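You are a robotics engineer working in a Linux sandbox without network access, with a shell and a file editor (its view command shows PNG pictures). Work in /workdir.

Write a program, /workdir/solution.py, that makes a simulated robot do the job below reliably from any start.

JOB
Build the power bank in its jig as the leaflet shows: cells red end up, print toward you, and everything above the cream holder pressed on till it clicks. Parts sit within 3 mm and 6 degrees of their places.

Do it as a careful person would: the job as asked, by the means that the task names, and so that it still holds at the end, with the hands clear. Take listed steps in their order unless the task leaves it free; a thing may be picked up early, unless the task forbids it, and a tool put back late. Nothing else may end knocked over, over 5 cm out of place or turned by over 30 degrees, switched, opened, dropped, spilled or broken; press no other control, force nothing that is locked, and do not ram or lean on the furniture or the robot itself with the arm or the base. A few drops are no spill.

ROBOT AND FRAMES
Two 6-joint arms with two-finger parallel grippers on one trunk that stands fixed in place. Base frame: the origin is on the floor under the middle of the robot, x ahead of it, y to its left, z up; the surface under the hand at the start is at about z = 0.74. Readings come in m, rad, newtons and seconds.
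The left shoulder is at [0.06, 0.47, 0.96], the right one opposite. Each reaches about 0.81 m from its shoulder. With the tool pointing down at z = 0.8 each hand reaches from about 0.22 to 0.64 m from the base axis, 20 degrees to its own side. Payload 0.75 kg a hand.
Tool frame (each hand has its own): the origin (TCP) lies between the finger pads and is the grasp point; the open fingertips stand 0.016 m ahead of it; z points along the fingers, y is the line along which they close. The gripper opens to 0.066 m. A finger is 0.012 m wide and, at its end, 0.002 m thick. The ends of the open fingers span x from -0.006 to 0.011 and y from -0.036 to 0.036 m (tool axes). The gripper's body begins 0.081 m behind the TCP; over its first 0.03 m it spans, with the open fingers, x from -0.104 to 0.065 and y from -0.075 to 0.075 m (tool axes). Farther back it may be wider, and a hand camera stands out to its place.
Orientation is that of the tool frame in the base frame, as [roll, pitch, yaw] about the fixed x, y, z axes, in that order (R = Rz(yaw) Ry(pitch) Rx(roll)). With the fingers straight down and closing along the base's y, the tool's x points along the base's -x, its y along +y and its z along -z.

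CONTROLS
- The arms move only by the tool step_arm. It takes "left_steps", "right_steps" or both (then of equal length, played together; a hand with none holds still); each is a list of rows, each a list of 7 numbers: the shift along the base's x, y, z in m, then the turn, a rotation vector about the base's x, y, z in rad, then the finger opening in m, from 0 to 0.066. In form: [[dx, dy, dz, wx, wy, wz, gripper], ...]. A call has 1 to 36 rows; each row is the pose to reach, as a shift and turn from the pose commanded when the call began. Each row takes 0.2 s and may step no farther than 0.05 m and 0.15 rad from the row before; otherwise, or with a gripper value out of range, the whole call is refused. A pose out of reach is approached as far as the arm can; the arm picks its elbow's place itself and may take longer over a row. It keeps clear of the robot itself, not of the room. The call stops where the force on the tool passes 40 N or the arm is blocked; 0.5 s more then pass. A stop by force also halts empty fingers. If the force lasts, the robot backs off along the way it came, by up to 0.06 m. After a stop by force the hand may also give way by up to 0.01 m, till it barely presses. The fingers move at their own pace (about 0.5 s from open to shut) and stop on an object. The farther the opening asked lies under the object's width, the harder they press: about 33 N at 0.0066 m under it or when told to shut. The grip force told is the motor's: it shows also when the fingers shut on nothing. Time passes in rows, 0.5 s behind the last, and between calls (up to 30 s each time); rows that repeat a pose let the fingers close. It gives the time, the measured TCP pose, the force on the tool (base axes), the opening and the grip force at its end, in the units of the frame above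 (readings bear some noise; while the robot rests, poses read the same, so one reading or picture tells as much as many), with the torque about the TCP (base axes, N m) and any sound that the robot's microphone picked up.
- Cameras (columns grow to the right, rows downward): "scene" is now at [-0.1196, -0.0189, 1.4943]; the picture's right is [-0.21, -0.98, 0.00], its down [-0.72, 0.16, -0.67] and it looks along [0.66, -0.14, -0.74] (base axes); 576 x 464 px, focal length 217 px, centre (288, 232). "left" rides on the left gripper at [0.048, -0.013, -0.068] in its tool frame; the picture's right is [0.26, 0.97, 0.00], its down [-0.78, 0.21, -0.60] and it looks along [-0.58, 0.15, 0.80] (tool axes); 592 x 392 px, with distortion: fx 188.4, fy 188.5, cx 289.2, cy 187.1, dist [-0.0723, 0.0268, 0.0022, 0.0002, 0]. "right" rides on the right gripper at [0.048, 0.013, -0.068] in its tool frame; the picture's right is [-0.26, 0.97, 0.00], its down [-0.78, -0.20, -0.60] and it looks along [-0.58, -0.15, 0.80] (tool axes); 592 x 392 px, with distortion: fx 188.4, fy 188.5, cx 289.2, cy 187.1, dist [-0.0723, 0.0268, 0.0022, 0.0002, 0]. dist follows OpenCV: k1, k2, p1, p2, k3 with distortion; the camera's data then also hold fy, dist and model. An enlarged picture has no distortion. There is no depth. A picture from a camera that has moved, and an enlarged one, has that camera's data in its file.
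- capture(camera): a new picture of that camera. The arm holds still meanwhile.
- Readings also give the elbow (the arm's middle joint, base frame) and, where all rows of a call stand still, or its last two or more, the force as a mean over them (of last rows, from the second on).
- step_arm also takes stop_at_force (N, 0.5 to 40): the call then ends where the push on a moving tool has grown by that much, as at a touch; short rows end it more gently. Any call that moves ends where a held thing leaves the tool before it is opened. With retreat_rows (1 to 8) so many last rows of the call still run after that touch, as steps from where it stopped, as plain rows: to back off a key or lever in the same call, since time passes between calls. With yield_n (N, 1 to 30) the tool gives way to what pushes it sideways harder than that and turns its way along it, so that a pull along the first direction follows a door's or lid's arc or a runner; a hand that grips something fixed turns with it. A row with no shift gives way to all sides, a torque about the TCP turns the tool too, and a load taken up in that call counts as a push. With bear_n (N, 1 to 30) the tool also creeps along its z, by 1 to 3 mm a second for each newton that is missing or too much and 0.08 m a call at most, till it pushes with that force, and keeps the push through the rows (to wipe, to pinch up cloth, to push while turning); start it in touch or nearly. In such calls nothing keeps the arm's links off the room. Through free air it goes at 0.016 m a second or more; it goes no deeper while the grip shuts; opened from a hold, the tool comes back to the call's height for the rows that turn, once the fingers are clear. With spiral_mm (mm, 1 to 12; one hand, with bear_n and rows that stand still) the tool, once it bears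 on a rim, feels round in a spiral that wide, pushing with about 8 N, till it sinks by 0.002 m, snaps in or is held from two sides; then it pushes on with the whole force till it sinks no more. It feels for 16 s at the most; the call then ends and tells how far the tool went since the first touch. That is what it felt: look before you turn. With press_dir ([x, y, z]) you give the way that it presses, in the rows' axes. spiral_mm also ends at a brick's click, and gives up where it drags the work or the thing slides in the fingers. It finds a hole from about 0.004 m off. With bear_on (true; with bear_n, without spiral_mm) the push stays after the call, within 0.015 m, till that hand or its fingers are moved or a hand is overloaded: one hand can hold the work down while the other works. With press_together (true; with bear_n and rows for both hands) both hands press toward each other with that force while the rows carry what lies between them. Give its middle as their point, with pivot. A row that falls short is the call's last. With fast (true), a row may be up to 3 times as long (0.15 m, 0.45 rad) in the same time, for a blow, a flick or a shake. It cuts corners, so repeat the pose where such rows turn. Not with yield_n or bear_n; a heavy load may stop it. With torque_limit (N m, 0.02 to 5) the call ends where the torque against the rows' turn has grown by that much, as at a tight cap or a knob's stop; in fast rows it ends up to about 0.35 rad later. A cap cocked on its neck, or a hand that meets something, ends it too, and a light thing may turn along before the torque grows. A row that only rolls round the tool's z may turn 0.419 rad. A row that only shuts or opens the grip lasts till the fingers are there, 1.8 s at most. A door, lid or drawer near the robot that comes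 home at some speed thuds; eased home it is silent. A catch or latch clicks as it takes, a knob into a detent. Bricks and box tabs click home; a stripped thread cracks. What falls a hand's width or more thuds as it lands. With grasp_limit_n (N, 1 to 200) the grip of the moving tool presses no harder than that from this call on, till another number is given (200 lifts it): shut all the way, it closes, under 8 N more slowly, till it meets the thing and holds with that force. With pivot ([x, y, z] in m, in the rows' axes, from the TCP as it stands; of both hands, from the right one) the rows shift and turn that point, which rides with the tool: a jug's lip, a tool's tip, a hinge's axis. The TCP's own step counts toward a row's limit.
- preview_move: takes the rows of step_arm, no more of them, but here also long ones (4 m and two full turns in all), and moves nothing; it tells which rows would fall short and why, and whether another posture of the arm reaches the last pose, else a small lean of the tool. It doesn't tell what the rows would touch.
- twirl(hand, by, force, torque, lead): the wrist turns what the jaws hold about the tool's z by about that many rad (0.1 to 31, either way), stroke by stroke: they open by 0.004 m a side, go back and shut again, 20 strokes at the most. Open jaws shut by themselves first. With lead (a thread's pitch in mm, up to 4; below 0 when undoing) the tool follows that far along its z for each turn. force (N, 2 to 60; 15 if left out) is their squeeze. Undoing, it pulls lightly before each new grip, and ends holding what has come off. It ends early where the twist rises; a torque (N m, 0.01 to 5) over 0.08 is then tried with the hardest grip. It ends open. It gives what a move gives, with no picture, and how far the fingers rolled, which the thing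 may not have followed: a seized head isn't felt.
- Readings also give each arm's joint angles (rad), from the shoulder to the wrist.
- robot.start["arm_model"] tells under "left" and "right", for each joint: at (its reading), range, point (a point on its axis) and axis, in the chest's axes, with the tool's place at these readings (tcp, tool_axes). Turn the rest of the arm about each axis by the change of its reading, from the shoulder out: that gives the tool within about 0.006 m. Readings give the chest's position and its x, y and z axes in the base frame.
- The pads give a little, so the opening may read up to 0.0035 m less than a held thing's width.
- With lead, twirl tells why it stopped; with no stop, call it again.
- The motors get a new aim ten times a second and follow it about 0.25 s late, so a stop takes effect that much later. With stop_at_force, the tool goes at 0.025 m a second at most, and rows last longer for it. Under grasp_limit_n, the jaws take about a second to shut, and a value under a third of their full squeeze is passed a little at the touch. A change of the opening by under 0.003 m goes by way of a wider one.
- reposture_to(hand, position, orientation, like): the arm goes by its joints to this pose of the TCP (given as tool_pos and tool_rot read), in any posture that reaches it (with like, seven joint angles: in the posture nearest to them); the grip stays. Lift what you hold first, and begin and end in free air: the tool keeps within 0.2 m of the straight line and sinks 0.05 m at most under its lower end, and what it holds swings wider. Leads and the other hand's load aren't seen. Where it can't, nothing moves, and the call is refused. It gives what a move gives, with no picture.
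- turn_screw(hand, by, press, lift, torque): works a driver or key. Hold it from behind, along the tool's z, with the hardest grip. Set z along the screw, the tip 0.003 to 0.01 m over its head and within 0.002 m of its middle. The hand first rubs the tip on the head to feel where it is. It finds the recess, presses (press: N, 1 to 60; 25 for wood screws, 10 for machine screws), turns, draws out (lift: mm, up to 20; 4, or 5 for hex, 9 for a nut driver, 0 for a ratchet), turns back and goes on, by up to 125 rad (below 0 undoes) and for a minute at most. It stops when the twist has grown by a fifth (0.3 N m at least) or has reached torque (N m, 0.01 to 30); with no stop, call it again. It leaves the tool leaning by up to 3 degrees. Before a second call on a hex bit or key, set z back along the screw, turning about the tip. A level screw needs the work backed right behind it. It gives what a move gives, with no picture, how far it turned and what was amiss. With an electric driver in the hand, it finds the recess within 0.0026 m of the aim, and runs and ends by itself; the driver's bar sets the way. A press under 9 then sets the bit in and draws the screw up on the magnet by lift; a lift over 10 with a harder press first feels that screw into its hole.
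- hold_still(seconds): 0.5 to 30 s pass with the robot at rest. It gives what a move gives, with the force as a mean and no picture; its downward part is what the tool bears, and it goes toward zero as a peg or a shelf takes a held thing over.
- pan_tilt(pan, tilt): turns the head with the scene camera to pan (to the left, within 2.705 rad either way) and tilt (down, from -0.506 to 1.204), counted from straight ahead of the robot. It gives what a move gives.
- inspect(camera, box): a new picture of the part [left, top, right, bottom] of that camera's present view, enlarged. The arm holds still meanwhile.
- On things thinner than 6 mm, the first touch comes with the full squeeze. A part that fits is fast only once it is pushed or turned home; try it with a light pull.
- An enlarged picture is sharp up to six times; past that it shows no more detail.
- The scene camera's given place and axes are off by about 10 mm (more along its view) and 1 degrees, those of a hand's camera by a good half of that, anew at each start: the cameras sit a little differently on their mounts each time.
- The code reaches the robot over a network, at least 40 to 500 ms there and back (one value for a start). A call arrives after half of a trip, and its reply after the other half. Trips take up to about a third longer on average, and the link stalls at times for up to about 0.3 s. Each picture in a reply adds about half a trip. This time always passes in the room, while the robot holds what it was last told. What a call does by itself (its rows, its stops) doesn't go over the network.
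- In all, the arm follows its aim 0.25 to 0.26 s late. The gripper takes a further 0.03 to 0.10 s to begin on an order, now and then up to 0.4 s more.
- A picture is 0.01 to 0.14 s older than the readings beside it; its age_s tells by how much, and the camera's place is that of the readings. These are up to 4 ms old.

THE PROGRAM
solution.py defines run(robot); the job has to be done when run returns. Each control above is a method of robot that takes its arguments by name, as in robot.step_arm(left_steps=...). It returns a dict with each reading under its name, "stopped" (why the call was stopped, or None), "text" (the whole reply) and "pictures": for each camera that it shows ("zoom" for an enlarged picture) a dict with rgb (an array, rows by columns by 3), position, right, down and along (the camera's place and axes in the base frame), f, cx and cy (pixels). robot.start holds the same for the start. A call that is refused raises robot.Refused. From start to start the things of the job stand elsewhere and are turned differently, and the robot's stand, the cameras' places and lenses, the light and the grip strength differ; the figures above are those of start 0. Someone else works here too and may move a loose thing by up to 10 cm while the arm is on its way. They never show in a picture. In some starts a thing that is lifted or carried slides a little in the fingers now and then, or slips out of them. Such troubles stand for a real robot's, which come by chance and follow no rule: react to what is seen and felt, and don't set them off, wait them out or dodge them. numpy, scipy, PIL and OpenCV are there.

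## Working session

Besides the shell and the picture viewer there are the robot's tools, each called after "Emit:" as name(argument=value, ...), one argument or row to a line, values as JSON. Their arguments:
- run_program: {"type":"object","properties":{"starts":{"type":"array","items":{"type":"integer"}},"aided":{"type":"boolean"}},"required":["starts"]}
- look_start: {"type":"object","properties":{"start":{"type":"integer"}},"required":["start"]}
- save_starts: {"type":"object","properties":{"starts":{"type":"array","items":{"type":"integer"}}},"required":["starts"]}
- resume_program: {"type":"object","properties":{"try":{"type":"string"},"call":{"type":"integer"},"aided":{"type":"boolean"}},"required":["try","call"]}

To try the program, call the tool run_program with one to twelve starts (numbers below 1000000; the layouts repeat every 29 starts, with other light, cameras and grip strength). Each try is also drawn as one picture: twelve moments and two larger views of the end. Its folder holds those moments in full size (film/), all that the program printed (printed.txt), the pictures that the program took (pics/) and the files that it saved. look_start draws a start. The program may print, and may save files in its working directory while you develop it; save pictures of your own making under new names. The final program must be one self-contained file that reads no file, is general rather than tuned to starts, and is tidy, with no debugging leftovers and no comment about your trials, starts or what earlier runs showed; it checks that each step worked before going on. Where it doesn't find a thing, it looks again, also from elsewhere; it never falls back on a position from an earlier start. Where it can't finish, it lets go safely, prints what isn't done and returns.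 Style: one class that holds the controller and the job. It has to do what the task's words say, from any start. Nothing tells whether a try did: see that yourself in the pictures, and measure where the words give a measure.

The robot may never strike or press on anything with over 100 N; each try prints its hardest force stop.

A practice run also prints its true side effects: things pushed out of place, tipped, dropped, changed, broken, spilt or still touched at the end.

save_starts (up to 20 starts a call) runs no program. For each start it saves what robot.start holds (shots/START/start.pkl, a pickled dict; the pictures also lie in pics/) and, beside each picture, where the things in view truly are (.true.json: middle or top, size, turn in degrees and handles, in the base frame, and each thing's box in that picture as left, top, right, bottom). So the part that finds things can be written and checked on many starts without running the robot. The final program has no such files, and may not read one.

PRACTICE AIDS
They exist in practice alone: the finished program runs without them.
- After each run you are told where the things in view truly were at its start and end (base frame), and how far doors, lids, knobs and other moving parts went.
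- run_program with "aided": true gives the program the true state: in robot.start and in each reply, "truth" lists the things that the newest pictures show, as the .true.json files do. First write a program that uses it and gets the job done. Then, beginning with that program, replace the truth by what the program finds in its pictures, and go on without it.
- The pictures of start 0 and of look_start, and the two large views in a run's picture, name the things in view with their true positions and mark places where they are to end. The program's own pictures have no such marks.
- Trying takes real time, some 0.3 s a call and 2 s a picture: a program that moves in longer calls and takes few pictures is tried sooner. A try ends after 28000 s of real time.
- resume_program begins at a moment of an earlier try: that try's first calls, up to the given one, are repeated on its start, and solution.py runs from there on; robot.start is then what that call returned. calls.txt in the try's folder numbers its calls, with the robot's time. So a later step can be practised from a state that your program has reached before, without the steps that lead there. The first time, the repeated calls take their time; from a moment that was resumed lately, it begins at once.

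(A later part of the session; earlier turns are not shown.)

```bash
cd /workdir; cat src/g_plan.py src/e_parts.py
```

```text
    # ------------------------------------------------------------ planning grasps
    # A part gets from grasp to grasp by being set down on the table or by being handed over.
    # Costs stand for risk; they are infinite for what can't be done.

    def reach_costs(self, arm, *tools):
        """The cost of passing through these tool poses, for both wrist postures."""
        joints = self.postures(arm, np.array(tools))
        room = np.where(np.abs(np.diff(joints, axis=0)).max((0, -1)) < 0.9, self.freedom(arm, joints).min(0), 0)
        return np.where(room > 0.1, (0.3 / np.maximum(room, 0.1)) ** 2, np.inf)

    def pick_costs(self, arm, tools, widths, room, solids):
        """The cost of coming to these tool poses and of lifting from them, and the opening to come with."""
        back = tools @ pose(at=-RUN_IN * Z)
        costs = self.reach_costs(arm, back, tools, shifted(tools, LIFT * Z)).min(-1)
        ok = np.flatnonzero(np.isfinite(costs) & (carry(tools, PALM_SHAPE.corners.reshape(-1, 3))[..., 2].min(1) > TABLE))
        run_in = np.minimum(*[hand_gaps(tools[ok] @ pose(at=-by * Z), widths[ok] + 2 * SPARES[1], solids) for by in (0.015, RUN_IN)])
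        ok, run_in = ok[run_in > -MM], run_in[run_in > -MM]
        openings = np.minimum(widths[ok] + 2 * SPARES[:, None], WIDEST)
        risks = np.array([gap_cost(np.minimum(hand_gaps(tools[ok], opening, solids), run_in)) + gap_cost(own[ok]) for opening, own in zip(openings, room)])
        total, best = np.full(len(tools), np.inf), widths.copy()
        total[ok], best[ok] = costs[ok] + risks.min(0), openings[risks.argmin(0), np.arange(len(ok))]
        return total, best

    def pick_table(self, arm, part, poses, solids):
        """pick_costs for the part at each of these poses, each of its like turns and each grasp."""
        tools = (poses[:, None] @ part.turns)[:, :, None] @ part.grasps
        repeats = len(poses) * len(part.turns)
        costs, openings = self.pick_costs(arm, tools.reshape(-1, 4, 4), np.tile(part.widths, repeats), np.tile(part.room, repeats), solids)
        return costs.reshape(tools.shape[:3]), openings.reshape(tools.shape[:3])

    @staticmethod
    def slope(arm, part):
        """The turn that makes the far corner of the part's foot its lowest."""
        return np.cross(Z, np.r_[part.slopes * np.sign(-arm.base[:2, 3]), 0])

    def seat_costs(self, arm, part, seat, grasps, widths, solids):
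        """The poses in which the part may enter its seat (turned alike, leaning), and their cost with each grasp."""
        leans = LEANS[(LEANS[:, 2] == 0) | (part is DISPLAY)] * [1, 1, arm.signs[0]]
        goals = (seat @ pose(turn(leans))[:, None] @ part.turns).reshape(-1, 4, 4)
        tools = (goals[:, None] @ grasps).reshape(-1, 4, 4)
        sloping = (nudged(goals, np.r_[(part.entries[0] + HOVER / 2) * Z, self.slope(arm, part)])[:, None] @ grasps).reshape(-1, 4, 4)
        costs = 3 * self.reach_costs(arm, shifted(tools, part.release.mean() * Z), sloping, shifted(sloping, -HOVER * Z)).min(-1)
        ok = np.flatnonzero(np.isfinite(costs))
        openings, high = np.tile(widths, len(goals))[ok] + 2 * SPARES[0], shifted(tools[ok], part.release[1] * Z)
        costs[ok] += gap_cost(np.minimum(*[hand_gaps(high @ pose(at=-by * Z), openings, solids) for by in (0, 0.012)]))
        costs[ok] += 0.15 * gap_cost(np.maximum(hand_gaps(tools[ok], openings, solids), 0)) + 1.5 * (1 - tools[ok, 2, 0])
        return goals, costs.reshape(len(goals), -1) + np.repeat(np.abs(leans) @ [40, 0, 100], len(part.turns))[:, None]

    @staticmethod
    def pass_costs(part, grasps, widths, taken):
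        """The cost of handing the part from these grasps to the part's grasp number taken, for each like turn."""
        tools = (inverse(part.turns @ part.grasps[taken])[:, None] @ grasps).reshape(-1, 4, 4)
        ok = np.flatnonzero(tools[:, 2, 2] < 0.35)
        taker = placed((fingers_shape(part.widths[taken] + 2 * SPARES[1]), EYE), (fingers_shape(part.widths[taken]), EYE), (PALM_SHAPE, EYE), (WRIST_SHAPE, EYE))
        costs = np.full(len(tools), np.inf)
        costs[ok] = 3 + 2 * gap_cost(np.minimum(*[hand_gaps(tools[ok], np.tile(widths, len(part.turns))[ok] + by, taker) for by in (0, 2 * SPARES[0])]) - MM)
        costs[ok] += 1 + tools[ok, 2, 2]
        return costs.reshape(len(part.turns), -1)

    def free_spot(self, part, arm=None):
        """A place on the table as far as may be from all things: between the arms, or out of the way before one of them."""
        spots = np.array([(x, y, 0) for x in np.arange(-0.12, 0.121, 0.02) for y in np.arange(-0.33, -0.245, 0.02)])
        spots[:, 0] += 0.3 * self.midline + 0.7 * arm.base[0, 3] if arm else self.midline
        things = np.array([carry(m, body.middle) for body, m in self.lying()] + [Z + Y])
        sizes = np.array([body.size.max() / 2 for body, _ in self.lying()] + [0])
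        clear = (np.linalg.norm(spots[:, None, :2] - things[:, :2], axis=2) - sizes).min(1) - part.size.max() / 2
        reach = np.max([np.linalg.norm(spots[:, :2] - each.base[:2, 3], axis=1) for each in ([arm] if arm else self.arms)], 0)
        return spots[np.argmax(np.minimum(clear, 0.04) + 0.3 * np.minimum(clear, 0.14) - 0.5 * np.abs(reach - np.clip(reach, 0.32, 0.53)) - 0.1 * np.abs(spots[:, 1] + 0.3))]

    @staticmethod
    def resting_places(part, spot, attitudes=None):
        """The part's poses on the table at a spot, in its safe attitudes unless others are given."""
        places = part.rests if attitudes is None else attitudes
        at = spot - carry(places, part.middle)
        at[:, 2] = TABLE - carry(places, part.points)[..., 2].min(1)
        return shifted(places, at)

    def rest_costs(self, arm, places, solids):
        """The poses from which the held thing may be let go onto these places, and their costs."""
        goals = (places[:, None] @ arm.held.part.turns).reshape(-1, 4, 4)
        tips = FINGER_SKIN[:, :3] + arm.grip_width / 2 * Y
        drops = np.maximum(TABLE - carry(goals @ arm.grasp, np.vstack([tips, tips * [1, -1, 1]]))[..., 2].min(1), 0)
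        goals, n = shifted(goals, np.outer(drops, Z)), len(goals)
        costs = self.pick_costs(arm, shifted(goals @ arm.grasp, MM * Z), np.full(n, arm.grip_width), np.tile(SPARES[:, None], n), solids)[0]
        return goals, costs + 2 * drops / MM

    def chart(self, thing, seat):
        """For each hand and grasp, what it still costs to get the thing to the seat."""
        part, solids = thing.part, self.obstacles(thing)
        places = self.resting_places(part, self.free_spot(part))
        rest = np.array([self.pick_table(arm, part, places, solids)[0].min(1) for arm in self.arms])
        values = np.array([self.seat_costs(arm, part, seat, part.grasps, part.widths, solids)[1].min(0) for arm in self.arms]) + part.costs
        for _ in range(3):
            from_rest = 3 + (rest + values[:, None]).min((0, 2))
            better = (rest + from_rest[:, None]).min(1)
            for giver in (0, 1):
                for taken in cheapest(values[1 - giver]):
                    if taken not in part.passes:
                        part.passes[taken] = self.pass_costs(part, part.grasps, part.widths, taken).min(0)
                    better[giver] = np.minimum(better[giver], part.passes[taken] + values[1 - giver, taken])
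            values = np.minimum(values, better + part.costs)
        return Record(seat=seat, solids=solids, values=values, places=places, from_rest=3 + (rest + values[:, None]).min((0, 2)))

    def eased_costs(self, arm, thing, grasps, rise, twist, lean):
        """pick_costs for a hand that is raised, and turned so that its fingers turn the thing as they close; with its poses."""
        part, tools, solids = thing.part, shifted(thing.pose @ grasps, rise * Z), self.obstacles(thing)
        widths, room = np.tile(part.widths, len(part.turns)), np.tile(part.room, len(part.turns))
        pivots, swings = pose(at=carry(tools, PAD)), pose(turn(twist * Z + lean * np.cross(tools[:, :3, 1], Z)))
        swings = pivots @ swings @ inverse(pivots)
        if twist or lean:
            widths = widths / np.cos(twist + lean) + 0.012 * np.tan(abs(twist + lean))
            costs, openings = self.pick_costs(arm, swings @ tools, widths, np.tile(SPARES[:, None], len(tools)), self.obstacles())
            costs += 12 * (widths > 0.5 * part.size.max()) * bool(twist)
            for i in np.flatnonzero(np.isfinite(costs)):
                costs[i] += gap_cost(distances(carry(swings[i] @ thing.pose, part.points) + 4 * MM * Z, solids).min())
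        else:
            costs, openings = self.pick_costs(arm, tools, widths, room, solids)
        costs[(np.abs(tools[:, 2, 1]) > 0.3) & bool(rise or twist or lean)] = np.inf
        return costs, openings, inverse(thing.pose) @ tools, inverse(thing.pose) @ swings @ tools

    def best_pick(self, thing, values):
        """The cheapest way to take up a thing that lies somewhere, given what each hand and grasp still cost after it."""
        part, best = thing.part, Record(cost=np.inf)
        grasps = (part.turns[:, None] @ part.grasps).reshape(-1, 4, 4)
        for rise, twist, lean, cost in EASINGS:
            for arm, value in zip(self.arms, values):
                if best.cost > value.min() + cost + 1 and not (twist and part.turns is ROUND):
                    costs, openings, held, aims = self.eased_costs(arm, thing, grasps, rise, twist, lean)
                    costs += cost + np.tile(value, len(part.turns)) + self.random.uniform(0, self.mishaps, costs.shape)
                    i = costs.argmin()
                    if costs[i] < best.cost:
                        best = Record(cost=costs[i], arm=arm, grasp=held[i], aim=aims[i], width=part.widths[i % len(part.widths)], opening=openings[i])
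        return best

    @staticmethod
    def shoves(thing):
        """The ways in which a lying thing can be shoved, straight or round by one end: its poses along each, and the track of the point that is pushed."""
        part, shares = thing.part, np.linspace(0, 1, 6)
        middle, length = carry(thing.pose, part.middle), thing.pose[:3, part.size.argmax()] * [1, 1, 0] * part.size.max()
        ways = [(pose(at=np.outer(shares, far * way)), middle) for way in ROUND[::2, :3, 0] for far in (0.025, 0.05, 0.08)]
        for end in (length, -length) * int(np.linalg.norm(length) > 0.05):
            for pivot, angles in ((pose(at=middle - 0.23 * end), (-55, -40, -25, 25, 40, 55)), (pose(at=middle + 0.12 * end), (-70, 70))):
                ways += [(pivot @ pose(turn(np.outer(shares, angle * DEG * Z))) @ inverse(pivot), middle + 0.42 * end) for angle in angles]
        return np.array([moves @ thing.pose for moves, _ in ways]), np.array([carry(moves, point) for moves, point in ways])

    def shove_costs(self, thing, paths, values):
        """The cost of what is in the way of these paths of a thing, and of taking it at their ends or else shoving it on."""
        part, ends = thing.part, paths[:, -1]
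        points = carry(paths[:, 1:], part.points) + 1.5 * MM * Z
        hindrances = placed((STATION if points[..., 2].min() < TABLE / 4 else FIXTURES, EYE), (WALLS, EYE), (BASE, EYE), *self.lying(thing))
        gaps = distances(points, hindrances).min(-1)
        outward = np.array([(carry(ends, part.middle) - arm.base[:3, 3]) * [1, 1, 0] for arm in self.arms])
        reach, across = np.linalg.norm(outward, axis=2), np.abs(np.cross(unit(outward), ends[:, :3, part.size.argmax()])[..., 2])
        later = values.min() + 30 + (np.abs(reach - np.clip(reach, 0.3, 0.55)) * (100 + 100 * across)).min(0) - 0.2 * gaps[:, -1] / MM
        costs = 8 * np.maximum(-gaps.min(1), 0) / MM
        free = cheapest(costs + later, 30000 // (len(part.turns) * len(part.grasps)))
        for arm, value in zip(self.arms, values):
            later[free] = np.minimum(later[free], (self.pick_table(arm, part, ends[free], self.obstacles(thing))[0].min(1) + value).min(1))
        return costs + later

    def best_stroke(self, arm, thing, track):
        """The tool poses with which the shut fingertips push a thing along a track, or drag it where they can't get behind it."""
        way, points, best = unit(track[1] - track[0]), carry(thing.pose, thing.part.points), Record(cost=np.inf)
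        others, solids, behind = self.obstacles(thing), self.obstacles(), track[0] - np.outer(np.arange(0, 0.1, MM), way)
        low, high = points[:, 2].min(), points[:, 2].max()
        inside = distances(behind + np.linspace(low - track[0, 2], high - track[0, 2], 8)[:, None, None] * Z, placed((thing.part.shape, thing.pose))).min(0) < MM
        back, tilt, bearing, roll = np.mgrid[-6:19:6, 15:66:5, -45:46:15, 0:360:90].reshape(4, -1)
        starts = (behind[np.flatnonzero(inside).max(initial=0)] - np.outer(back * MM, way)) * [1, 1, 0] + (low + 4 * MM) * Z
        tools = fingertip_poses(starts, np.arctan2(*(starts - arm.base[:3, 3]).T[1::-1]) + bearing * DEG, tilt * DEG, roll * DEG)[0]
        costs = self.reach_costs(arm, shifted(tools, (high - low + 0.01) * Z), tools, shifted(tools, track[-1] - track[0])).min(-1) + 0.03 * tilt + 4 * (back < 0)
        rises = np.arange(0, high - low + 2 * MM, 2 * MM)
        for i in cheapest(costs, 300):
            if costs[i] < best.cost:
                free = np.minimum.accumulate(hand_gaps(shifted(tools[i], np.outer(rises[::-1], Z)), 0, solids) > 0)
                rise = rises[-free.sum()]
                path = shifted(tools[i], np.vstack([np.zeros(3), track - track[0] + max(back[i], 0) * MM * way]) + rise * Z)
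                cost = costs[i] + 0.5 * gap_cost(hand_gaps(path, 0, others).min()) + 8 * rise / rises[-1]
                if free.any() and cost < best.cost:
                    best = Record(cost=cost, arm=arm, path=path, sink=min(rise, 9 * MM))
        return best

    def best_shove(self, thing, values):
        """The best stroke by which a thing gets to where it is easier to take."""
        paths, tracks = self.shoves(thing)
        costs, best = 4 + self.shove_costs(thing, paths, values) + self.random.uniform(0, 2 * self.mishaps, len(paths)), Record(cost=np.inf)
        for i in cheapest(costs):
            for arm in self.arms:
                if costs[i] < best.cost:
                    stroke = self.best_stroke(arm, thing, tracks[i])
                    stroke.cost, stroke.end = stroke.cost + costs[i], paths[i, -1]
                    best = min(best, stroke, key=lambda each: each.cost)
        return best

    def best_start(self, thing, chart):
        """The best first move with a lying thing: to pick it up or, where that is hard or has failed, to shove it."""
        options = [self.best_pick(thing, chart.values)]
        options[0].cost += 10 * self.fumbles
        if options[0].cost > chart.values.min() + (99 if self.on_stack(thing) else AWKWARD) and not self.lies_in(thing, chart.seat):
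            options.append(self.best_shove(thing, chart.values))
        return min(options, key=lambda option: option.cost)
< truncated lines 201-224 >
...r the table, at which both hands can hold it; None if there is none."""
        part, taker, solids = giver.held.part, self.other(giver), self.obstacles()
        poses = pose(Rotation.random(6000, rng=self.random).as_matrix())
        spots = self.free_spot(part) + self.random.uniform([-0.02, -0.01, 0.05], [0.02, 0.04, 0.24], (len(poses), 3))
        poses, costs = shifted(poses, spots - carry(poses, part.middle)), 12 * spots[:, 2]
        for arm, g in ((giver, giver.grasp), (taker, grasp)):
            tools = poses @ g
            joints = np.nan_to_num(self.postures(arm, tools))
            costs += (self.reach_costs(arm, tools, tools @ pose(at=-RUN_IN * Z)) + 0.08 * np.abs(joints - arm.joints).sum(-1)).min(-1)
            costs += 2 * np.maximum(tools[:, 2, 2], 0) + np.maximum(tools[:, 0, 2] * arm.signs[0], -0.3)
            costs[carry(tools, PALM_SHAPE.corners.reshape(-1, 3))[..., 2].min(1) < TABLE + 0.015] = np.inf
        best = poses[cheapest(costs, 250)]
        if len(best):
            gaps = np.min([hand_gaps(best @ g @ pose(at=-by * Z), WIDEST, solids) for g in (giver.grasp, grasp) for by in (0, RUN_IN)]
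                          + [distances(carry(best, part.points), solids).min(1)], 0)
            return next(iter(best[gaps > 0.015]), None)
        return None
# ---------------------------------------------------------------- the station and the parts
# The station's frame has its origin on the mat under the middle of the jig, x to the robot's right,
# y away from it and z up. A part's frame lies the same way when it is seated, with z = 0 at its foot.

TABLE = -8 * MM
AREA = np.array([(-0.6, -0.45), (0.6, 0.18)])
CELL_SPOTS = [(x, y) for y in (22, -22) for x in (-39, -13, 13, 39)]
PORTS = (-37, -17, 3)

BASE = shape(
    box(116, 68, (3.6, 22), "black", 0.1), *[bore(x, y, 22, 19.05) for x, y in CELL_SPOTS],
    *[rod(x, 0, (22, 56), 7.6, "black", 0, (1,)) + rod(x, 0, (56, 68), 4.5, "black", 0, ()) for x in (-52.5, 52.5)])
STATION = shape(
    box(800, (-215, 105), (-8, -0.1), "mat", 1),
    *[box(x, 84, (0, 3.3), "silver", 0.1) for x in both_sides(63.6, 72)],
    *[box(x, y, (0, 3.3), "silver", 0.1) for x in both_sides(30, 63.6) for y in both_sides(38.9, 46)],
    *[box(around(-282, 196), around(y, 32), (0, 16), "grey", 0.3) for y in (-110, -175)],
    *[box(around(-190, 84), around(y, 20), (0, 14), "grey", 0.3) + bore(-216, y, 14, 5.7) + bore(-164, y, 14, 5.7) for y in (20, -40)],
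    box(around(-70, 80), around(-160, 26), (0, 10), "grey", 0.3), window(-70, -160, 10, 25.2, 5.7),
    box(around(45, 32), around(-160, 26), (0, 10), "grey", 0.3), window(45, -160, 10, 14, 5.2),
    *[box(around(x, 26), around(-170, 20), (0, 12), "grey", 0.3) + window(x, -170, 12, 13.3, 5.6) for x in (115, 160, 205)],
    *[box(around(x, 7), around(-15, 70), (0, 7), "black", 0.3) for x in (-361, -309)],
    box(116, 68, (3.6, 22), "black", 0.1), *[bore(x, y, 22, 19.05) for x, y in CELL_SPOTS])
MAT, FIXTURES = shape(STATION.solids[:1]), shape(STATION.solids[1:])
# The table, the leaflet and the walls; in the robot's frame, the platform that bears the arms and the room that the robot keeps round it.
ROOM = shape(*[box(*spans, None)[-1:] for spans in ((1800, (-700, 400), (-200, -8)), ((-262, 245), (121, 220), (-8, 330)),
                                                    ((-900, -700), (-700, 400), (-8, 900)), (1800, (290, 400), (-8, 900)))])
WALLS = shape(ROOM.solids[1:])
PLATFORM = shape(box((-300, 170), 1300, (775, 840), None)[-1:])
BODY = shape(box((-300, 188), 1300, (700, 850), None)[-1:], *[box((-30, 150), around(y, 180), (700, 1000), None)[-1:] for y in (-470, 470)])

SHAPES = dict(
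    cell=shape(rod(0, 0, (0, 65), 18.5, "teal", 2.5), patch(20, 20, (55.5, 61.5), "red"), disc(65.15, 13.9, "red"), disc(65.15, 6.6, "silver"), patch(14, 14, 1, None, True)),
    holder=shape(box(114, 66, (0, 7), "cream"), box(39.8, 13.9, (7, 16.8), "cream"), window(0, 0, 16.8, 25, 5.2),
                 *[bore(x, y, 7, 19.9) for x, y in CELL_SPOTS], *[bore(x, 0, 7, 5.7) for x in (-52.5, 52.5)],
                 *[bore(x, y, 7, 4.5) for x in (-26, 26) for y in (-22, 22)]),
    rail=shape(box(100, 12, (12.5, 21), "red", 0.8), *[rod(x, 0, (0.4, 12.5), 3.8, "silver", 1, (-1,)) for x in (-26, 26)],
               *[window(x, 0, 12.2, 9, 9, -1, "silver") + bore(x, 0, 21, 4) for x in (-39, -13, 13, 39)]),
    board=shape(box(96, 27, (7.1, 8.6), "green"), box(24, 4.5, (0, 7.1), "black"),
                *[box(around(x, 14.4), 7, (8.6, 23), "silver") + window(x, 0, 23, 12.7, 4.9) for x in PORTS],
                box(around(24, 18), 7.7, (8.6, 15.7), "black"), box(around(41.8, 6.5), 6.5, (8.6, 13.1), "silver"),
                rod(41.8, 0, (13.1, 24.7), 3.2, "black", 1, (1,))),
    display=shape(box(20, 18, (6.5, 15.5), "white", 0.7), box(12, 3.5, (0, 6.5), "gold", 0.4), window(0, 0, 15.5, 17.8, 15.85, 1, "black"),
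                  window(0, -6.4, 15.5, 15.8, 1.4, 1, "azure")),
    shell=shape(*[box(124, y, (0, 88), "slate") for y in both_sides(35, 38)], *[box(x, 76, (0, 88), "slate") for x in both_sides(59, 62)]),
    lid=shape(box(124, 76, (5, 8), "black", 0.2), box(117, 69, (0, 5), "black"), box(55, around(19.2, 11), (5, 21.5), "black", 3),
              *[window(x, 0, 8, 15.7, 8.5) for x in PORTS], window(23.9, 0, 8, 18.8, 16.5), bore(41.6, 0, 8, 11.8)),
    button=shape(rod(0, 0, (0, 14), 10, "orange", 0.9)),
    plug=shape(box(16, 9, (12, 20), "white", 0.8), box(12, 4.6, (0.5, 12), "white", 0.2)))


ROUND = pose(turn(np.outer(np.arange(0, 360, 15) * DEG, Z)))
HALF_TURN = ROUND[12]
# Points on a cell's red band and red top, and their normals.
RED_END = (np.vstack([carry(ROUND, np.array(point) * MM) for point in ((9.25, 0, 54), (9.25, 0, 58.5), (9.25, 0, 63), (5.1, 0, 65))]),
           np.vstack([carry(ROUND, normal) for normal in (X, X, X, Z)]))
STRIPE = np.array([(x, -6.4, 15.5) for x in np.linspace(-7, 7, 15)]) * MM
PRINT = np.array([(x, -38, z) for z in range(44, 62, 2) for x in np.linspace(-30, 30, 100)]) * MM
UPRIGHT, ON_FRONT, ON_BACK, ON_TOP = pose(turn(np.outer(np.array([0, 90, -90, 180]) * DEG, X)))
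ON_LEFT, ON_RIGHT = pose(turn(np.outer(np.array([-90, 90]) * DEG, Y)))
# The ways in which a loose part may lie, as turns in degrees from upright.
TILTS = {name: [a * X for a in about_x] + [a * Y for a in about_y] for name, about_x, about_y in (
    ("cell", (0, 90, 180), ()), ("holder", (0,), ()), ("rail", (0, 90, 180), ()), ("board", (0, 30, -30, 130, -130, 180), ()),
    ("display", (0, 50, -50, 90, -90, 180), (50, -50, 90, -90)), ("shell", (0,), ()), ("lid", (0,), ()), ("button", (0, 90), ()), ("plug", (0, 85, 180), (85,)))}
SPARES = np.array([2.2, 4, 7]) * MM
# How a part may be turned toward the right arm as it enters its seat; only the display has play enough to be askew.
LEANS = np.array([(0, 0, 0), (4, 0, 0), (8, 0, 0), (12, 0, 0), (0, 0, 5), (4, 0, 5), (8, 0, 5)]) * DEG
# Where a grasp does not fit as it is, it may be taken higher, or turned about the vertical, or leaning: rise, twist, lean and cost.
EASINGS = [(rise * MM, twist * DEG, lean * DEG, 2 * rise + abs(twist + lean) / 6 + 6 * bool(twist or lean))
           for twist, lean in ((0, 0), (0, 10), (0, -10), (15, 0), (-15, 0), (30, 0), (-30, 0), (45, 0), (-45, 0)) for rise in (0, 1.5, 3)]
# The stroke that finds a way in: how far under the rim, how far short and how much of the slope.
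STROKE = ((-2.5, 1, 1), (0, 1, 1), (2, 1, 1), (3.5, 0.8, 1), (5, 0.6, 1), (6, 0.3, 0.9), (7, 0, 0.6), (8, 0, 0.3))
# How far a thing may have slid, or have gone astray: shift and turn.
SLID, ASTRAY = (2.5 * MM, 0.07), (7 * MM, 0.25)
AWKWARD = 24
TRIES, MOST_SNAGS = 10, 40
LEVERAGE, BOLDNESS = 0.25, (1, 1.15, 1.5)
RUN_IN, LIFT, HOVER, PROUD = 40 * MM, 40 * MM, 12 * MM, 2 * MM


def gap_cost(gaps):
    return np.where(gaps > -1.2 * MM, 10 * np.exp(-np.maximum(gaps / (1.2 * MM), -1)), np.inf)


def cheapest(costs, most=25):
    order = np.argsort(costs)[:most]
    return order[np.isfinite(costs[order])]


def pinch(at, axis, width, bite=2, cost=0.0, skews=(0,), angles=range(0, 360, 15), shallow=False):
    """Grasps, from all sides, that close along an axis on a point; the tips pass it by bite.

    In a shallow grasp it is the tips' lowest corner that comes to the point."""
    rows = []
    for angle in angles:
        z = turn(axis * angle * DEG) @ (X if axis is Z else -Z)
        for y in (axis, -axis):
            for skew in skews:
                rot = np.column_stack([np.cross(y, z), y, z]) @ turn(X * skew * DEG)
                tip = TIP_EDGES[int(rot[2, 0] < 0)] if shallow else PAD
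                rows.append((pose(rot, np.array(at) * MM + rot @ (bite * MM * Z - tip)), width * MM, cost + 0.1 * abs(skew)))
    return rows


def unlike(turns, tilts, step):
    """The tilts, each turned about the vertical in steps of degrees, but for those that look like an earlier one."""
    kept = []
    for m in (pose(turn(np.outer(np.arange(0, 360, step) * DEG, Z)))[:, None] @ tilts).reshape(-1, 4, 4):
        if not kept or apart(Record(turns=turns), m, np.array(kept)).min() > 4 * DEG:
            kept.append(m)
    return np.array(kept)


def part(name, seats, entries, release, turns, rests, presses, *pinches, slopes=(0, 0), short=1.8, clicks=True, force=12, firm=0.0, slant=0, twin=None):
    """What there is to know of a kind of part.

    It has to find its way in at the entries, in mm over the seat; it lands short of them by some mm, its foot sloping by
    so many degrees along x and y. It may be let go between the two heights of release, and is then pressed home at the
    presses, with the force at most and the share firm of it at least, by fingers that slant by so many degrees. It looks
    alike after its turns, has the outline of its twin and lies safely on its rests."""
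    body = SHAPES[name]
    grasps, widths, costs = map(np.array, zip(*[row for rows in pinches for row in rows]))
    own = placed((body, EYE))
    free, dense = hand_gaps(grasps, widths, own) > -1.2 * MM, surface(body, 3000).points
    for width in set(widths):
        free[widths == width] &= distances(carry(inverse(grasps[widths == width]), dense), placed((fingers_shape(width), EYE)), MM).min(1) > -0.7 * MM
    end_on = (np.linalg.norm(carry(grasps, MOUNT[:3, 3] * [1, 0, 1])[:, :2], axis=1) < 0.018) & (body.size[2] > 3 * body.size[0])
    grasps, widths, costs = grasps[free], widths[free], (costs + 2 * end_on)[free]
    room = [np.min([hand_gaps(grasps @ pose(at=-back * Z), np.minimum(widths + 2 * spare, WIDEST), own) for back in (0, 0.008, 0.02)], 0) for spare in SPARES]
    attitudes = unlike(turns, pose(turn(np.array(TILTS[name]) * DEG)), 7.5 if body.size.max() > 0.03 else 15)
    return Record(name=name, shape=body, colour=body.solids[0].colour, middle=body.middle, size=body.size, skin=surface(body, 500),
                  points=np.vstack([s.corners for s in body.solids] + [body.edges[::4, :3], surface(body, 150).points]),
                  turns=turns, twin=twin, attitudes=attitudes, rests=unlike(turns, np.array(rests), 15),
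                  grasps=grasps, widths=widths, costs=costs, room=np.array(room), passes={},
                  seats=pose(at=np.array(seats) * MM), entries=np.array(entries) * MM, release=np.array(release) * MM,
                  slopes=np.array(slopes) * DEG, short=short * MM, presses=np.array(presses) * MM, clicks=clicks, force=force, firm=firm,
                  slant=slant * DEG, deepest=min(release[1] + 1.5, entries[-1] - 0.6) * MM)


HALF, SLANTS = range(0, 181, 15), (-75, -60, -45, 45, 60, 75)
CELL = part("cell", [(x, y, 4) for x, y in CELL_SPOTS], [18], (0, 8), ROUND, [UPRIGHT], [(0, 0, 65)],
            *[pinch((0, 0, z), X, 18.5, bite, angles=HALF) for z, bite in ((57, 3), (36, 4), (14, 4))],
            slopes=(3, 4), clicks=False, firm=0.35, twin=shifted(ON_TOP, 65 * MM * Z))
HOLDER = part("holder", [(0, 0, 56)], [13], (9.5, 10), ROUND[::12], [UPRIGHT], [(16, 0, 16.8), (-16, 0, 16.8)],
              pinch((0, 0, 13.5), X, 39.8, 1), *[pinch((x, 0, 13.5), Y, 13.9, 1, cost=0.02 * x) for x in (0, 13)],
              short=0.4, clicks=False, firm=0.35)
RAIL = part("rail", [(0, y, 56.8) for y in (-22, 22)], [5.8], (0, 3), ROUND[::12], [ON_FRONT, ON_TOP], [(-26, 0, 21), (26, 0, 21)],
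            pinch((44, 0, 18), Y, 12, cost=1, skews=(0, -5, 5)), *[pinch((x, 0, 17.5), Y, 12, cost=0.015 * x) for x in (0, 26)],
            *[pinch((x, 0, 16.7), Z, 8.8, cost=0.015 * x) for x in (0, 13, 41)],
            short=1.2)
BOARD = part("board", [(0, 0, 65.7)], [7], (0, 3), ROUND[:1], [UPRIGHT], [(3, 0, 23)],
             pinch((-17, 0, 19), X, 54.4, 1), *[pinch((x, 0, 17.5), Y, 7, cost=0.015 * abs(x)) for x in PORTS],
             *[pinch((x, 0, 7.85), Y, 27, 4, cost=1) for x in (-30, 30)], *[pinch((x, y, 7.85), Z, 1.5, 1, cost=1.5) for x in (-30, 30) for y in (-9, 9)],
             slopes=(1.5, 5))
DISPLAY = part("display", [(24, 0, 75.4)], [6], (0, 3), ROUND[:1], [ON_FRONT, ON_BACK, ON_TOP, ON_LEFT, ON_RIGHT], [(0, 0, 15.5)],
               pinch((0, 0, 12), X, 20, 0), pinch((0, 0, 10.5), X, 20, 0, 0.5, angles=SLANTS, shallow=True), pinch((0, 0, 12), Y, 18, 0),
               pinch((0, 0, 2.5), Y, 3.5, cost=1), *[pinch((0, y, 10.7), Z, 9.5, 0, cost=1) for y in (-6, 6)],
               slopes=(3, 5), twin=HALF_TURN)
SHELL = part("shell", [(0, 0, 3.6)], [60, 18.4], (0, 8), ROUND[:1], [UPRIGHT], [(0, -36.5, 88), (0, 36.5, 88)],
             *[pinch((x, y, 79), X, 3, cost=0.03 * abs(y)) for x in (-60.5, 60.5) for y in (-18, 0, 18)],
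             *[pinch((x, y, 79), Y, 3, cost=0.03 * abs(x)) for x in (-30, 0, 30) for y in (-36.5, 36.5)],
             twin=HALF_TURN)
LID = part("lid", [(0, 0, 86.6)], [5], (0, 3), ROUND[:1], [UPRIGHT], [(-4, -9, 8), (0, 19.2, 21.5)],
           pinch((0, 19.2, 16), X, 55, 1), *[pinch((x, 19.2, 16), Y, 11, cost=0.02 * abs(x)) for x in (-18, 0, 18)],
           *[pinch((x, -15, 4), Z, 8, 1, cost=2) for x in (-52, 52)], slopes=(1.5, 2), force=18, firm=1)
BUTTON = part("button", [(41.8, 0, 85.3)], [9.2], (0, 5), ROUND, [UPRIGHT, ON_TOP, ON_FRONT], [(0, 0, 14)],
              pinch((0, 0, 10), X, 10, angles=HALF), pinch((0, 0, 5), X, 10, angles=HALF), pinch((0, 0, 7), Z, 14, 1, cost=1, angles=(0,)),
              slopes=(3, 4), slant=55, twin=shifted(ON_TOP, 14 * MM * Z))
PLUG = part("plug", [(PORTS[i], 0, 83.6) for i in (2, 0, 1)], [5], (0, 2), ROUND[::12], [ON_FRONT, ON_TOP], [(0, 0, 20)],
            pinch((0, 0, 16.5), X, 16, 1), pinch((0, 0, 16.5), X, 16, 0.5, 2, angles=SLANTS, shallow=True), pinch((0, 0, 16), Y, 9, 1),
            pinch((0, 0, 4), Y, 4.7, 1, cost=1), pinch((0, 0, 10), Z, 19.7, 1, cost=1))
PARTS = (CELL, HOLDER, RAIL, BOARD, DISPLAY, SHELL, LID, BUTTON, PLUG)


def bearable(part, point):
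    """How hard a seated part may be pressed at a point; what rides on the board must not lever it off its header."""
    return min(part.force, LEVERAGE / max(abs(point[0]), MM)) if part in (DISPLAY, BUTTON, PLUG) else part.force
```

```bash
cd /workdir; cat src/i_survey.py; sed -n 198,226p src/g_plan.py; cat dev/rec.py
```

```text
    # ------------------------------------------------------------ finding the parts

    def balance(self, pic):
        """Learns a camera's colour cast from the mat in a picture."""
        points = np.insert(np.mgrid[-0.39:0.39:0.01, -0.2:0.1:0.01].reshape(2, -1).T, 2, 0, axis=1)
        pixels = project(pic, points)[0]
        seen = in_view(pic, pixels)
        seen[seen] = ~hidden(points[seen], pic.pose[:3, 3], np.vstack([pic.blockers, placed((FIXTURES, EYE)).planes]))
        if seen.any():
            self.mat_colours[pic.name] = np.vstack([self.mat_colours.get(pic.name, np.zeros((0, 3))), lookup(pic.smooth, pixels[seen])])

    def explain(self, pic, but=None):
        """Tells a picture what is known to be in it, but for one thing."""
        known = self.lying(but) + [(BASE, EYE)]
        pic.gain = np.float32(MAT_COLOUR / np.median(self.mat_colours.get(pic.name, [MAT_COLOUR]), axis=0))
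        pic.blockers = placed(*pic.hands, *known, (FIXTURES, EYE), (PLATFORM, self.room)).planes
        pic.stack, pic.cover = placed((self.stack(), EYE)), about(spread(1.5 * MM, 0.003), EYE, -0.1 * Y)
        pic.expected[:] = 0
        expect(pic, MAT, EYE)
        pic.expected |= np.uint16(2) * (cv2.erode(pic.expected, np.ones((13, 13))) == 0)
        for body, m in known + [(FIXTURES, EYE)]:
            expect(pic, body, m)
        for body, m in pic.hands + [(WALLS, EYE), (PLATFORM, self.room)]:
            expect(pic, body, m, True)
        return pic

    def overview(self):
        """Pictures of the whole table from the scene camera."""
        for arm in self.arms:
            self.park(arm)
        return [self.look(None, box_corners((self.midline + x, -0.13, 0.01), (0.2, 0.27, 0.02))) for x in (-0.34, 0, 0.34)]

    def peer(self, points, facing=Z, but=None, sights=None):
        """A near picture of some points, if may be from the side that they face, by a hand that stays high over the table."""
        middle, options = points.mean(0), []
        hiders, solids = placed(*self.lying(but), (BASE, EYE), (PLATFORM, self.room)).planes, self.obstacles()
        nearest = max(0.19, 1.1 * np.ptp(points, axis=0).max())
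        for arm in self.arms:
            joints = np.vstack([self.vantages(arm, middle, nearest + more, (0, 65 * DEG), 700) for more in (0, 0.04, 0.09, 0.16)])
            tools = self.tool(arm, joints)
            eyes = (tools @ arm.eye)[:, :3, 3]
            costs = 12 * np.linalg.norm(eyes - middle, axis=1) - 5 * unit(eyes - middle) @ facing + 0.2 * np.abs(joints - arm.joints).sum(1)
            best = cheapest(np.where(carry(tools, SKIN[::4, :3])[..., 2].min(1) > 0.105, costs, np.inf), 60)
            best = best[self.arm_gaps(arm, joints[best], solids) > 0.015] if len(best) else best
            options += [(costs[i] + 6 * hidden(points if sights is None else sights, eyes[i], hiders).mean(), arm, joints[i]) for i in best]
        if not options:
            raise Snag("no camera gets near enough")
        _, arm, joints = min(options, key=lambda option: option[0])
        self.park(self.other(arm))
        self.travel(arm, joints)
        return self.look(arm, points)

    def loose(self, part=None):
        return [thing for thing in self.things if not thing.seated and part in (None, thing.part)]

    def missing(self):
        return [part for part in PARTS if sum(thing.part is part for thing in self.things) < len(part.seats)]

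    def forget(self, thing):
        self.things = [each for each in self.things if each is not thing]
        self.last_seen[thing.part.name] = thing.pose[:3, 3]

    def recognise(self, pics, more=()):
        """Looks in some pictures for the missing parts, with more pictures to bear them out.

        It adds those that it is sure of to the things, and tells the doubtful ones, the likeliest first."""
        grids, doubts, views = [], [], [self.explain(pic) for pic in (*pics, *more)]
        for pic in pics:
            pixels = np.moveaxis(np.mgrid[1:pic.size[1] - 1:2, 1:pic.size[0] - 1:2][::-1], 0, -1).astype(float)
            spots = ray_to_level(pic, pixels, 0.01)
            near = ((spots[..., :2] > AREA[0]) & (spots[..., :2] < AREA[1])).all(-1)
            grids.append(Record(pic=pic, pixels=pixels, spots=spots, near=near, like=likeness(pic.smooth[1:-1:2, 1:-1:2] * pic.gain)))
        for colour in ("slate", "cream", "teal", "red", "green", "black", "orange", "white"):
            kinds, tried = [part for part in PARTS if part.colour == colour], []
            size = min(part.size.max() for part in kinds)
            least = np.inf if len(kinds) > 1 else 1.25
            while len(tried) < 3 + 4 * (least == np.inf) and any(part.colour == colour for part in self.missing()):
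                strength, first, pixel, spot = max((blob(grid, colour, size, tried) for grid in grids), key=lambda seed: seed[0])
                if strength < 0.07:
                    break
                seeing = [first] + [pic for pic in views if pic is not first and in_view(pic, project(pic, spot)[0], -20)][:2]
                found = max((identify(part, seeing, pixel) for part in kinds), key=lambda each: each.score)
                print("    ", first.name, colour, "%.2f" % strength, (spot * 1e3).round(), "%.2f" % found.score, found.part.name if found.score else "")  #D
                if found.score < least:
                    tried.append(spot)
                    doubts.append(found)
                    continue
                self.things.append(found)
                for pic in views:
                    expect(pic, found.part.shape, found.pose)
                    pic.blockers = np.vstack([pic.blockers, placed((found.part.shape, found.pose)).planes])
        return sorted((doubt for doubt in doubts if doubt.score > 0.5), key=lambda doubt: -doubt.score)

    def scrutinise(self, guess, scene):
        """What a guess turns out to be from near by, and the picture that shows it."""
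        part, middle = guess.part, carry(guess.pose, guess.part.middle)
        pic = self.peer(box_corners(middle, part.size.max() / 2 + np.array([0.02, 0.02, 0])), unit(Z - 0.5 * unit(middle * [1, 1, 0] + 0.6 * Y)), guess)
        views = [self.explain(each, guess) for each in [pic] + scene if in_view(each, project(each, middle)[0], 10)][:2]
        options = [identify(kind, views, project(views[0], middle)[0]) for kind in PARTS if kind.colour == part.colour and views]
        options = [each for each in options if each.score > 0 and not self.doubles(each, guess)]
        return max([judge(part, guess.pose, views, spread(3 * MM, 0.06))] + options, key=lambda each: each.score), pic

    def doubles(self, guess, but):
        """Whether a guess is just another known thing of its kind."""
        part = guess.part
        return any(np.linalg.norm(carry(thing.pose, part.middle) - carry(guess.pose, part.middle)) < 0.7 * part.size.min()
                   for thing in self.things if thing.part is part and thing is not but)

    def clear_up(self, doubts, scene):
        """Takes a near look at doubtful things while parts of their colour are missing."""
        for guess in doubts:
            if any(part.colour == guess.part.colour for part in self.missing()) and self.is_vacant(guess):
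                found = self.scrutinise(guess, scene)[0]
                print("   doubt", guess.part.name, "%.2f" % guess.score, (guess.pose[:3, 3] * 1e3).round(), found.part.name, "%.2f" % found.score)  #D
                if found.score > (1.1 if found.part.colour == "white" else 0.85) and self.is_vacant(found):
                    self.things.append(found)

    def is_vacant(self, guess):
        """Whether no known thing lies where a guess has its middle."""
        return distances(carry(guess.pose, guess.part.middle), placed(*self.lying())) > 0.3 * min(guess.part.size.min(), 0.02)

    def check_things(self, pics):
        """Forgets the loose things that the pictures no longer show where they were."""
        for thing in self.loose():
            middle = carry(thing.pose, thing.part.middle)
            views = [self.explain(pic, thing) for pic in pics if in_view(pic, project(pic, middle)[0], 10)][:1]
            check = judge(thing.part, thing.pose, views, spread(MM, 0.02))
            if check.seen > 0.4 and check.score < 0.6 and not self.on_stack(thing):
                print("   gone", thing.part.name, "%.2f" % check.score)  #D
                self.forget(thing)

    def search_for(self, part, scene):
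        """Goes over the table with the hands' cameras till a part is found, first where it was lost or may be hidden."""
        spots = np.insert(np.mgrid[-0.52:0.53:0.02, -0.44:0.15:0.02].reshape(2, -1).T, 2, 0.005, axis=1)
        solids = placed(*self.lying(), (BASE, EYE), (FIXTURES, EYE))
        spots = spots[distances(spots, solids) > 2 * MM]
        wanted = 1.0 + 20 * hidden(spots, scene[0].pose[:3, 3], self.explain(scene[0]).blockers)
        wanted *= 1 + 3 * (np.linalg.norm(spots - self.last_seen.get(part.name, Z), axis=1) < 0.13)
        near = np.abs(spots[:, None] - spots).max(2) < 0.105
        for _ in range(30):
            if self.loose(part) or not wanted.any():
                break
            best = ((near @ wanted) * (wanted > 0)).argmax()
            group = near[best] & (wanted >= wanted[near[best]].max())
            try:
                pic = self.peer(np.vstack([spots[group] + side * 0.02 for side in (-X - Y, X + Y)]), sights=spots[group])
                self.clear_up([guess for guess in self.recognise([pic], scene) if guess.part.colour == part.colour], scene)
                wanted[in_view(pic, project(pic, spots)[0], 10) & ~hidden(spots, pic.pose[:3, 3], pic.blockers) & near[best]] = 0
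            except Snag:
                wanted[group] = 0
            wanted[best] = 0
            wanted[group] //= 4

    def survey(self, part):
        """Brings the knowledge of the loose things up to date, and searches hard for a part that is needed now."""
        for looks_left in (2, 1, 0):
            scene = self.overview()
            self.check_things(scene)
            if not looks_left or not self.missing() or len(self.things) >= self.most_found and self.loose(part):
                break
            self.clear_up(self.recognise(scene), scene)
        self.search_for(part, scene)
        self.most_found = len(self.things)
        return scene

    def examine(self, thing, scene):
        """Makes sure from near by how a thing lies."""
        part, middle = thing.part, carry(thing.pose, thing.part.middle)
        found, pic = self.scrutinise(thing, scene)
        print("   examined", part.name, "%.2f" % found.score, (offset(thing.pose, found.pose) * 1e3).round(1), "tilt %.0f" % (np.arccos(found.pose[2, 2]) / DEG))  #D
        if found.score < (0.55 if self.on_stack(thing) else 0.75) or found.part is not part:
            self.forget(thing)
            raise Snag("the %s is not where it was" % part.name)
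        alike = [found.pose] if part.twin is None else [found.pose, found.pose @ part.twin]
        thing.pose, thing.votes = min(alike, key=lambda m: apart(part, m, thing.pose)), 0
        told = self.face(thing, pic)
        if part is SHELL:
            outward = unit(middle - self.arms[int(middle[0] < self.midline)].base[:3, 3])
            for m in sorted((thing.pose, thing.pose @ HALF_TURN), key=lambda m: -m[:3, 1] @ outward):
                with suppress(Snag):
                    told = told or self.face(thing, self.explain(self.peer(carry(m, box_corners((0, -0.038, 0.05), (0.04, 0, 0.025))), -m[:3, 1], thing), thing))

    def face(self, thing, pic):
        """Lets a picture vote between a thing's pose and its twin of the same outline; tells whether it had a say."""
        part = thing.part
        vote = 0 if part.twin is None else np.sign(marked(part, thing.pose, pic) - marked(part, thing.pose @ part.twin, pic))
        if part.twin is not None: print("   vote", part.name, vote, thing.votes, pic.n)  #D
        thing.votes = min(thing.votes + vote, 2)
        if vote < 0 and thing.votes <= 0:
            self.put(thing, thing.pose @ part.twin)
            thing.votes = 1
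        return vote != 0
        if options[0].cost > chart.values.min() + (99 if self.on_stack(thing) else AWKWARD) and not self.lies_in(thing, chart.seat):
            options.append(self.best_shove(thing, chart.values))
        return min(options, key=lambda option: option.cost)

    def best_move(self, arm, chart):
        """What best to do next with the thing that the arm holds: seat it, set it down or hand it over."""
        part, grasp, width = arm.held.part, arm.grasp[None], np.array([arm.grip_width])
        goals, costs = self.seat_costs(arm, part, chart.seat, grasp, width, chart.solids)
        options = [Record(cost=costs.min(), action="seat", goal=goals[costs.argmin()])]
        goals, costs = self.rest_costs(arm, chart.places, chart.solids)
        costs += chart.from_rest.repeat(len(part.turns))
        options.append(Record(cost=costs.min(), action="rest", goal=goals[costs.argmin()]))
        values = chart.values[int(arm is self.arms[0])]
        for taken in cheapest(values, 60):
            costs = self.pass_costs(part, grasp, width, taken)[:, 0] + values[taken] + self.random.uniform(0, self.mishaps)
            taking = part.turns[costs.argmin()] @ part.grasps[taken]
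            options.append(Record(cost=costs.min(), action="pass", grasp=taking, aim=taking, width=part.widths[taken],
                                  opening=min(part.widths[taken] + 2 * SPARES[1], WIDEST)))
        for option in sorted(options, key=lambda option: option.cost)[:12]:
            if option.action == "pass":
                option.goal = self.meeting(arm, option.grasp)
            if np.isfinite(option.cost) and option.goal is not None:
                return option
        raise Snag("there is no way on with the %s" % part.name)

    def meeting(self, giver, grasp):
        """A pose of the held thing, low over the table, at which both hands can hold it; None if there is none."""
        part, taker, solids = giver.held.part, self.other(giver), self.obstacles()
        poses = pose(Rotation.random(6000, rng=self.random).as_matrix())
# ---- development recorder (never part of the final file)
import pickle, time, traceback, os, copy
np.set_printoptions(linewidth=220, suppress=True, precision=3)
import builtins
LOG = []
def print(*a, **k):
    with open('log.txt', 'a') as f: builtins.print(*a, **k, file=f)
def tell(*a):
    print(*a); builtins.print(*a)
KIND = {p.name: p for p in PARTS}
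class Recorder:
    def __init__(s, robot):
        s.r = robot; s.start = robot.start; s.Refused = robot.Refused; s.log = []; s.n = 0; s.npic = 0; s.job = None; s.t0 = time.time(); s.views = []
    def __getattr__(s, name):
        def f(**kw):
            try: r = getattr(s.r, name)(**kw)
            except s.Refused as e:
                s.log.append(dict(call=name, kw=kw, n=s.n, refused=str(e))); print('REFUSED', name, str(e)[:40 if name == 'reposture_to' else 200]); raise
            s.n += 1
            e = {k: v for k, v in r.items() if k != 'pictures'}; e.update(call=name, kw=kw, n=s.n); s.log.append(e); s.last = r
            for k in r:
                if 'sound' in k or 'heard' in k: print('  SOUND', s.n, k, r[k])
            if r.get('stopped'): print('  STOPPED', s.n, r['stopped'])
            return r
        return f
def save_view(job, pic, arm):
    n = job.robot.n
    cv2.imwrite('v%04d.png' % n, pic.rgb[..., ::-1])
    job.robot.views.append(dict(n=n, f=pic.f, centre=pic.centre, pose=pic.pose.copy(), blockers=pic.blockers, arm=arm.name if arm else None,
        tools={a.name: job.tool(a) for a in job.arms}, openings={a.name: a.opening for a in job.arms}))
    pic.n = n
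def checkpoint(job, name=None):
    state = {k: v for k, v in job.__dict__.items() if k != 'robot'}
    for t in job.things: t.part = t.part.name
    pickle.dump(state, open('state_%04d.pkl' % job.robot.n, 'wb'))
    for t in job.things: t.part = KIND[t.part]
    if name != 'quiet': print('checkpoint', job.robot.n, name or '', 'real %.0f s' % (time.time() - job.robot.t0))
def restore(job, path):
    job.__dict__.update(pickle.load(open(path, 'rb'))); job.robot.n = int(path[-8:-4])
    for t in job.things: t.part = KIND[t.part]
    job.note(job.robot.start)
class Dev(PowerBankBuilder):
    def trace(self, tag, found, before, frame=None, at=None):
        after = frame if found is None else found.pose
        step = offset(before, after)
        if at is not None:
            step[:3] = carry(after, at) - at
        if found is None:
            step[:3] = carry(after, PAD) - carry(before, PAD)
        elif frame is not None:
            step = (step.reshape(2, 3) @ frame[:3, :3]).ravel()
        print("   %d %s" % (self.robot.n, tag), "" if found is None else "%.2f/%d" % (found.match, found.seen), (step[:3] * 1e3).round(1), (step[3:] * 1e3).round(),
              "" if found is None else "sd %s %s" % ((np.sqrt(np.diag(found.cover))[:3] * 1e3).round(1), (np.sqrt(np.diag(found.cover))[3:] * 1e3).round()))
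    def look(self, arm, points=None):
        pic = super().look(arm, points); save_view(self, pic, arm); checkpoint(self, 'quiet'); return pic
def develop(robot, f, cls=None):
    R = Recorder(robot); job = (cls or Dev)(R)
    try: f(job)
    except Exception as e: tell('EXC', repr(e)[:300], ' <- '.join('%s:%d' % (fr.name, fr.lineno) for fr in traceback.extract_tb(e.__traceback__)[::-1][:8]))
    finally: pickle.dump((R.log, R.views), open('log.pkl', 'wb')); tell('calls', R.n, 'pics', len(R.views), 'real %.0f s' % (time.time() - R.t0), 'cpu %.0f' % time.process_time())
def tl(az, tilt, roll=0):
    """tool rotation: z tilted from straight down toward azimuth az (station frame); roll 0 = camera on the inner side"""
    return turn(Z * az * DEG) @ turn(Y * (180 - tilt) * DEG) @ turn(Z * roll * DEG)
def at_pad(rot, p): return pose(rot, np.array(p) * MM - rot @ PAD)
def goto(job, arm, T):
    S = job.postures(arm, T); S = S[leeway(S) > 0.02]
    if not len(S): raise Snag('no ik %s' % T[:3, 3])
    job.swing(arm, S[np.abs(S - arm.joints).sum(1).argmin()])
def miss(job, arm, T): return ((carry(job.tool(arm), PAD) - carry(T, PAD)) * 1e3).round(2), (offset(T, job.tool(arm))[3:] * 1e3).round(0)
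```

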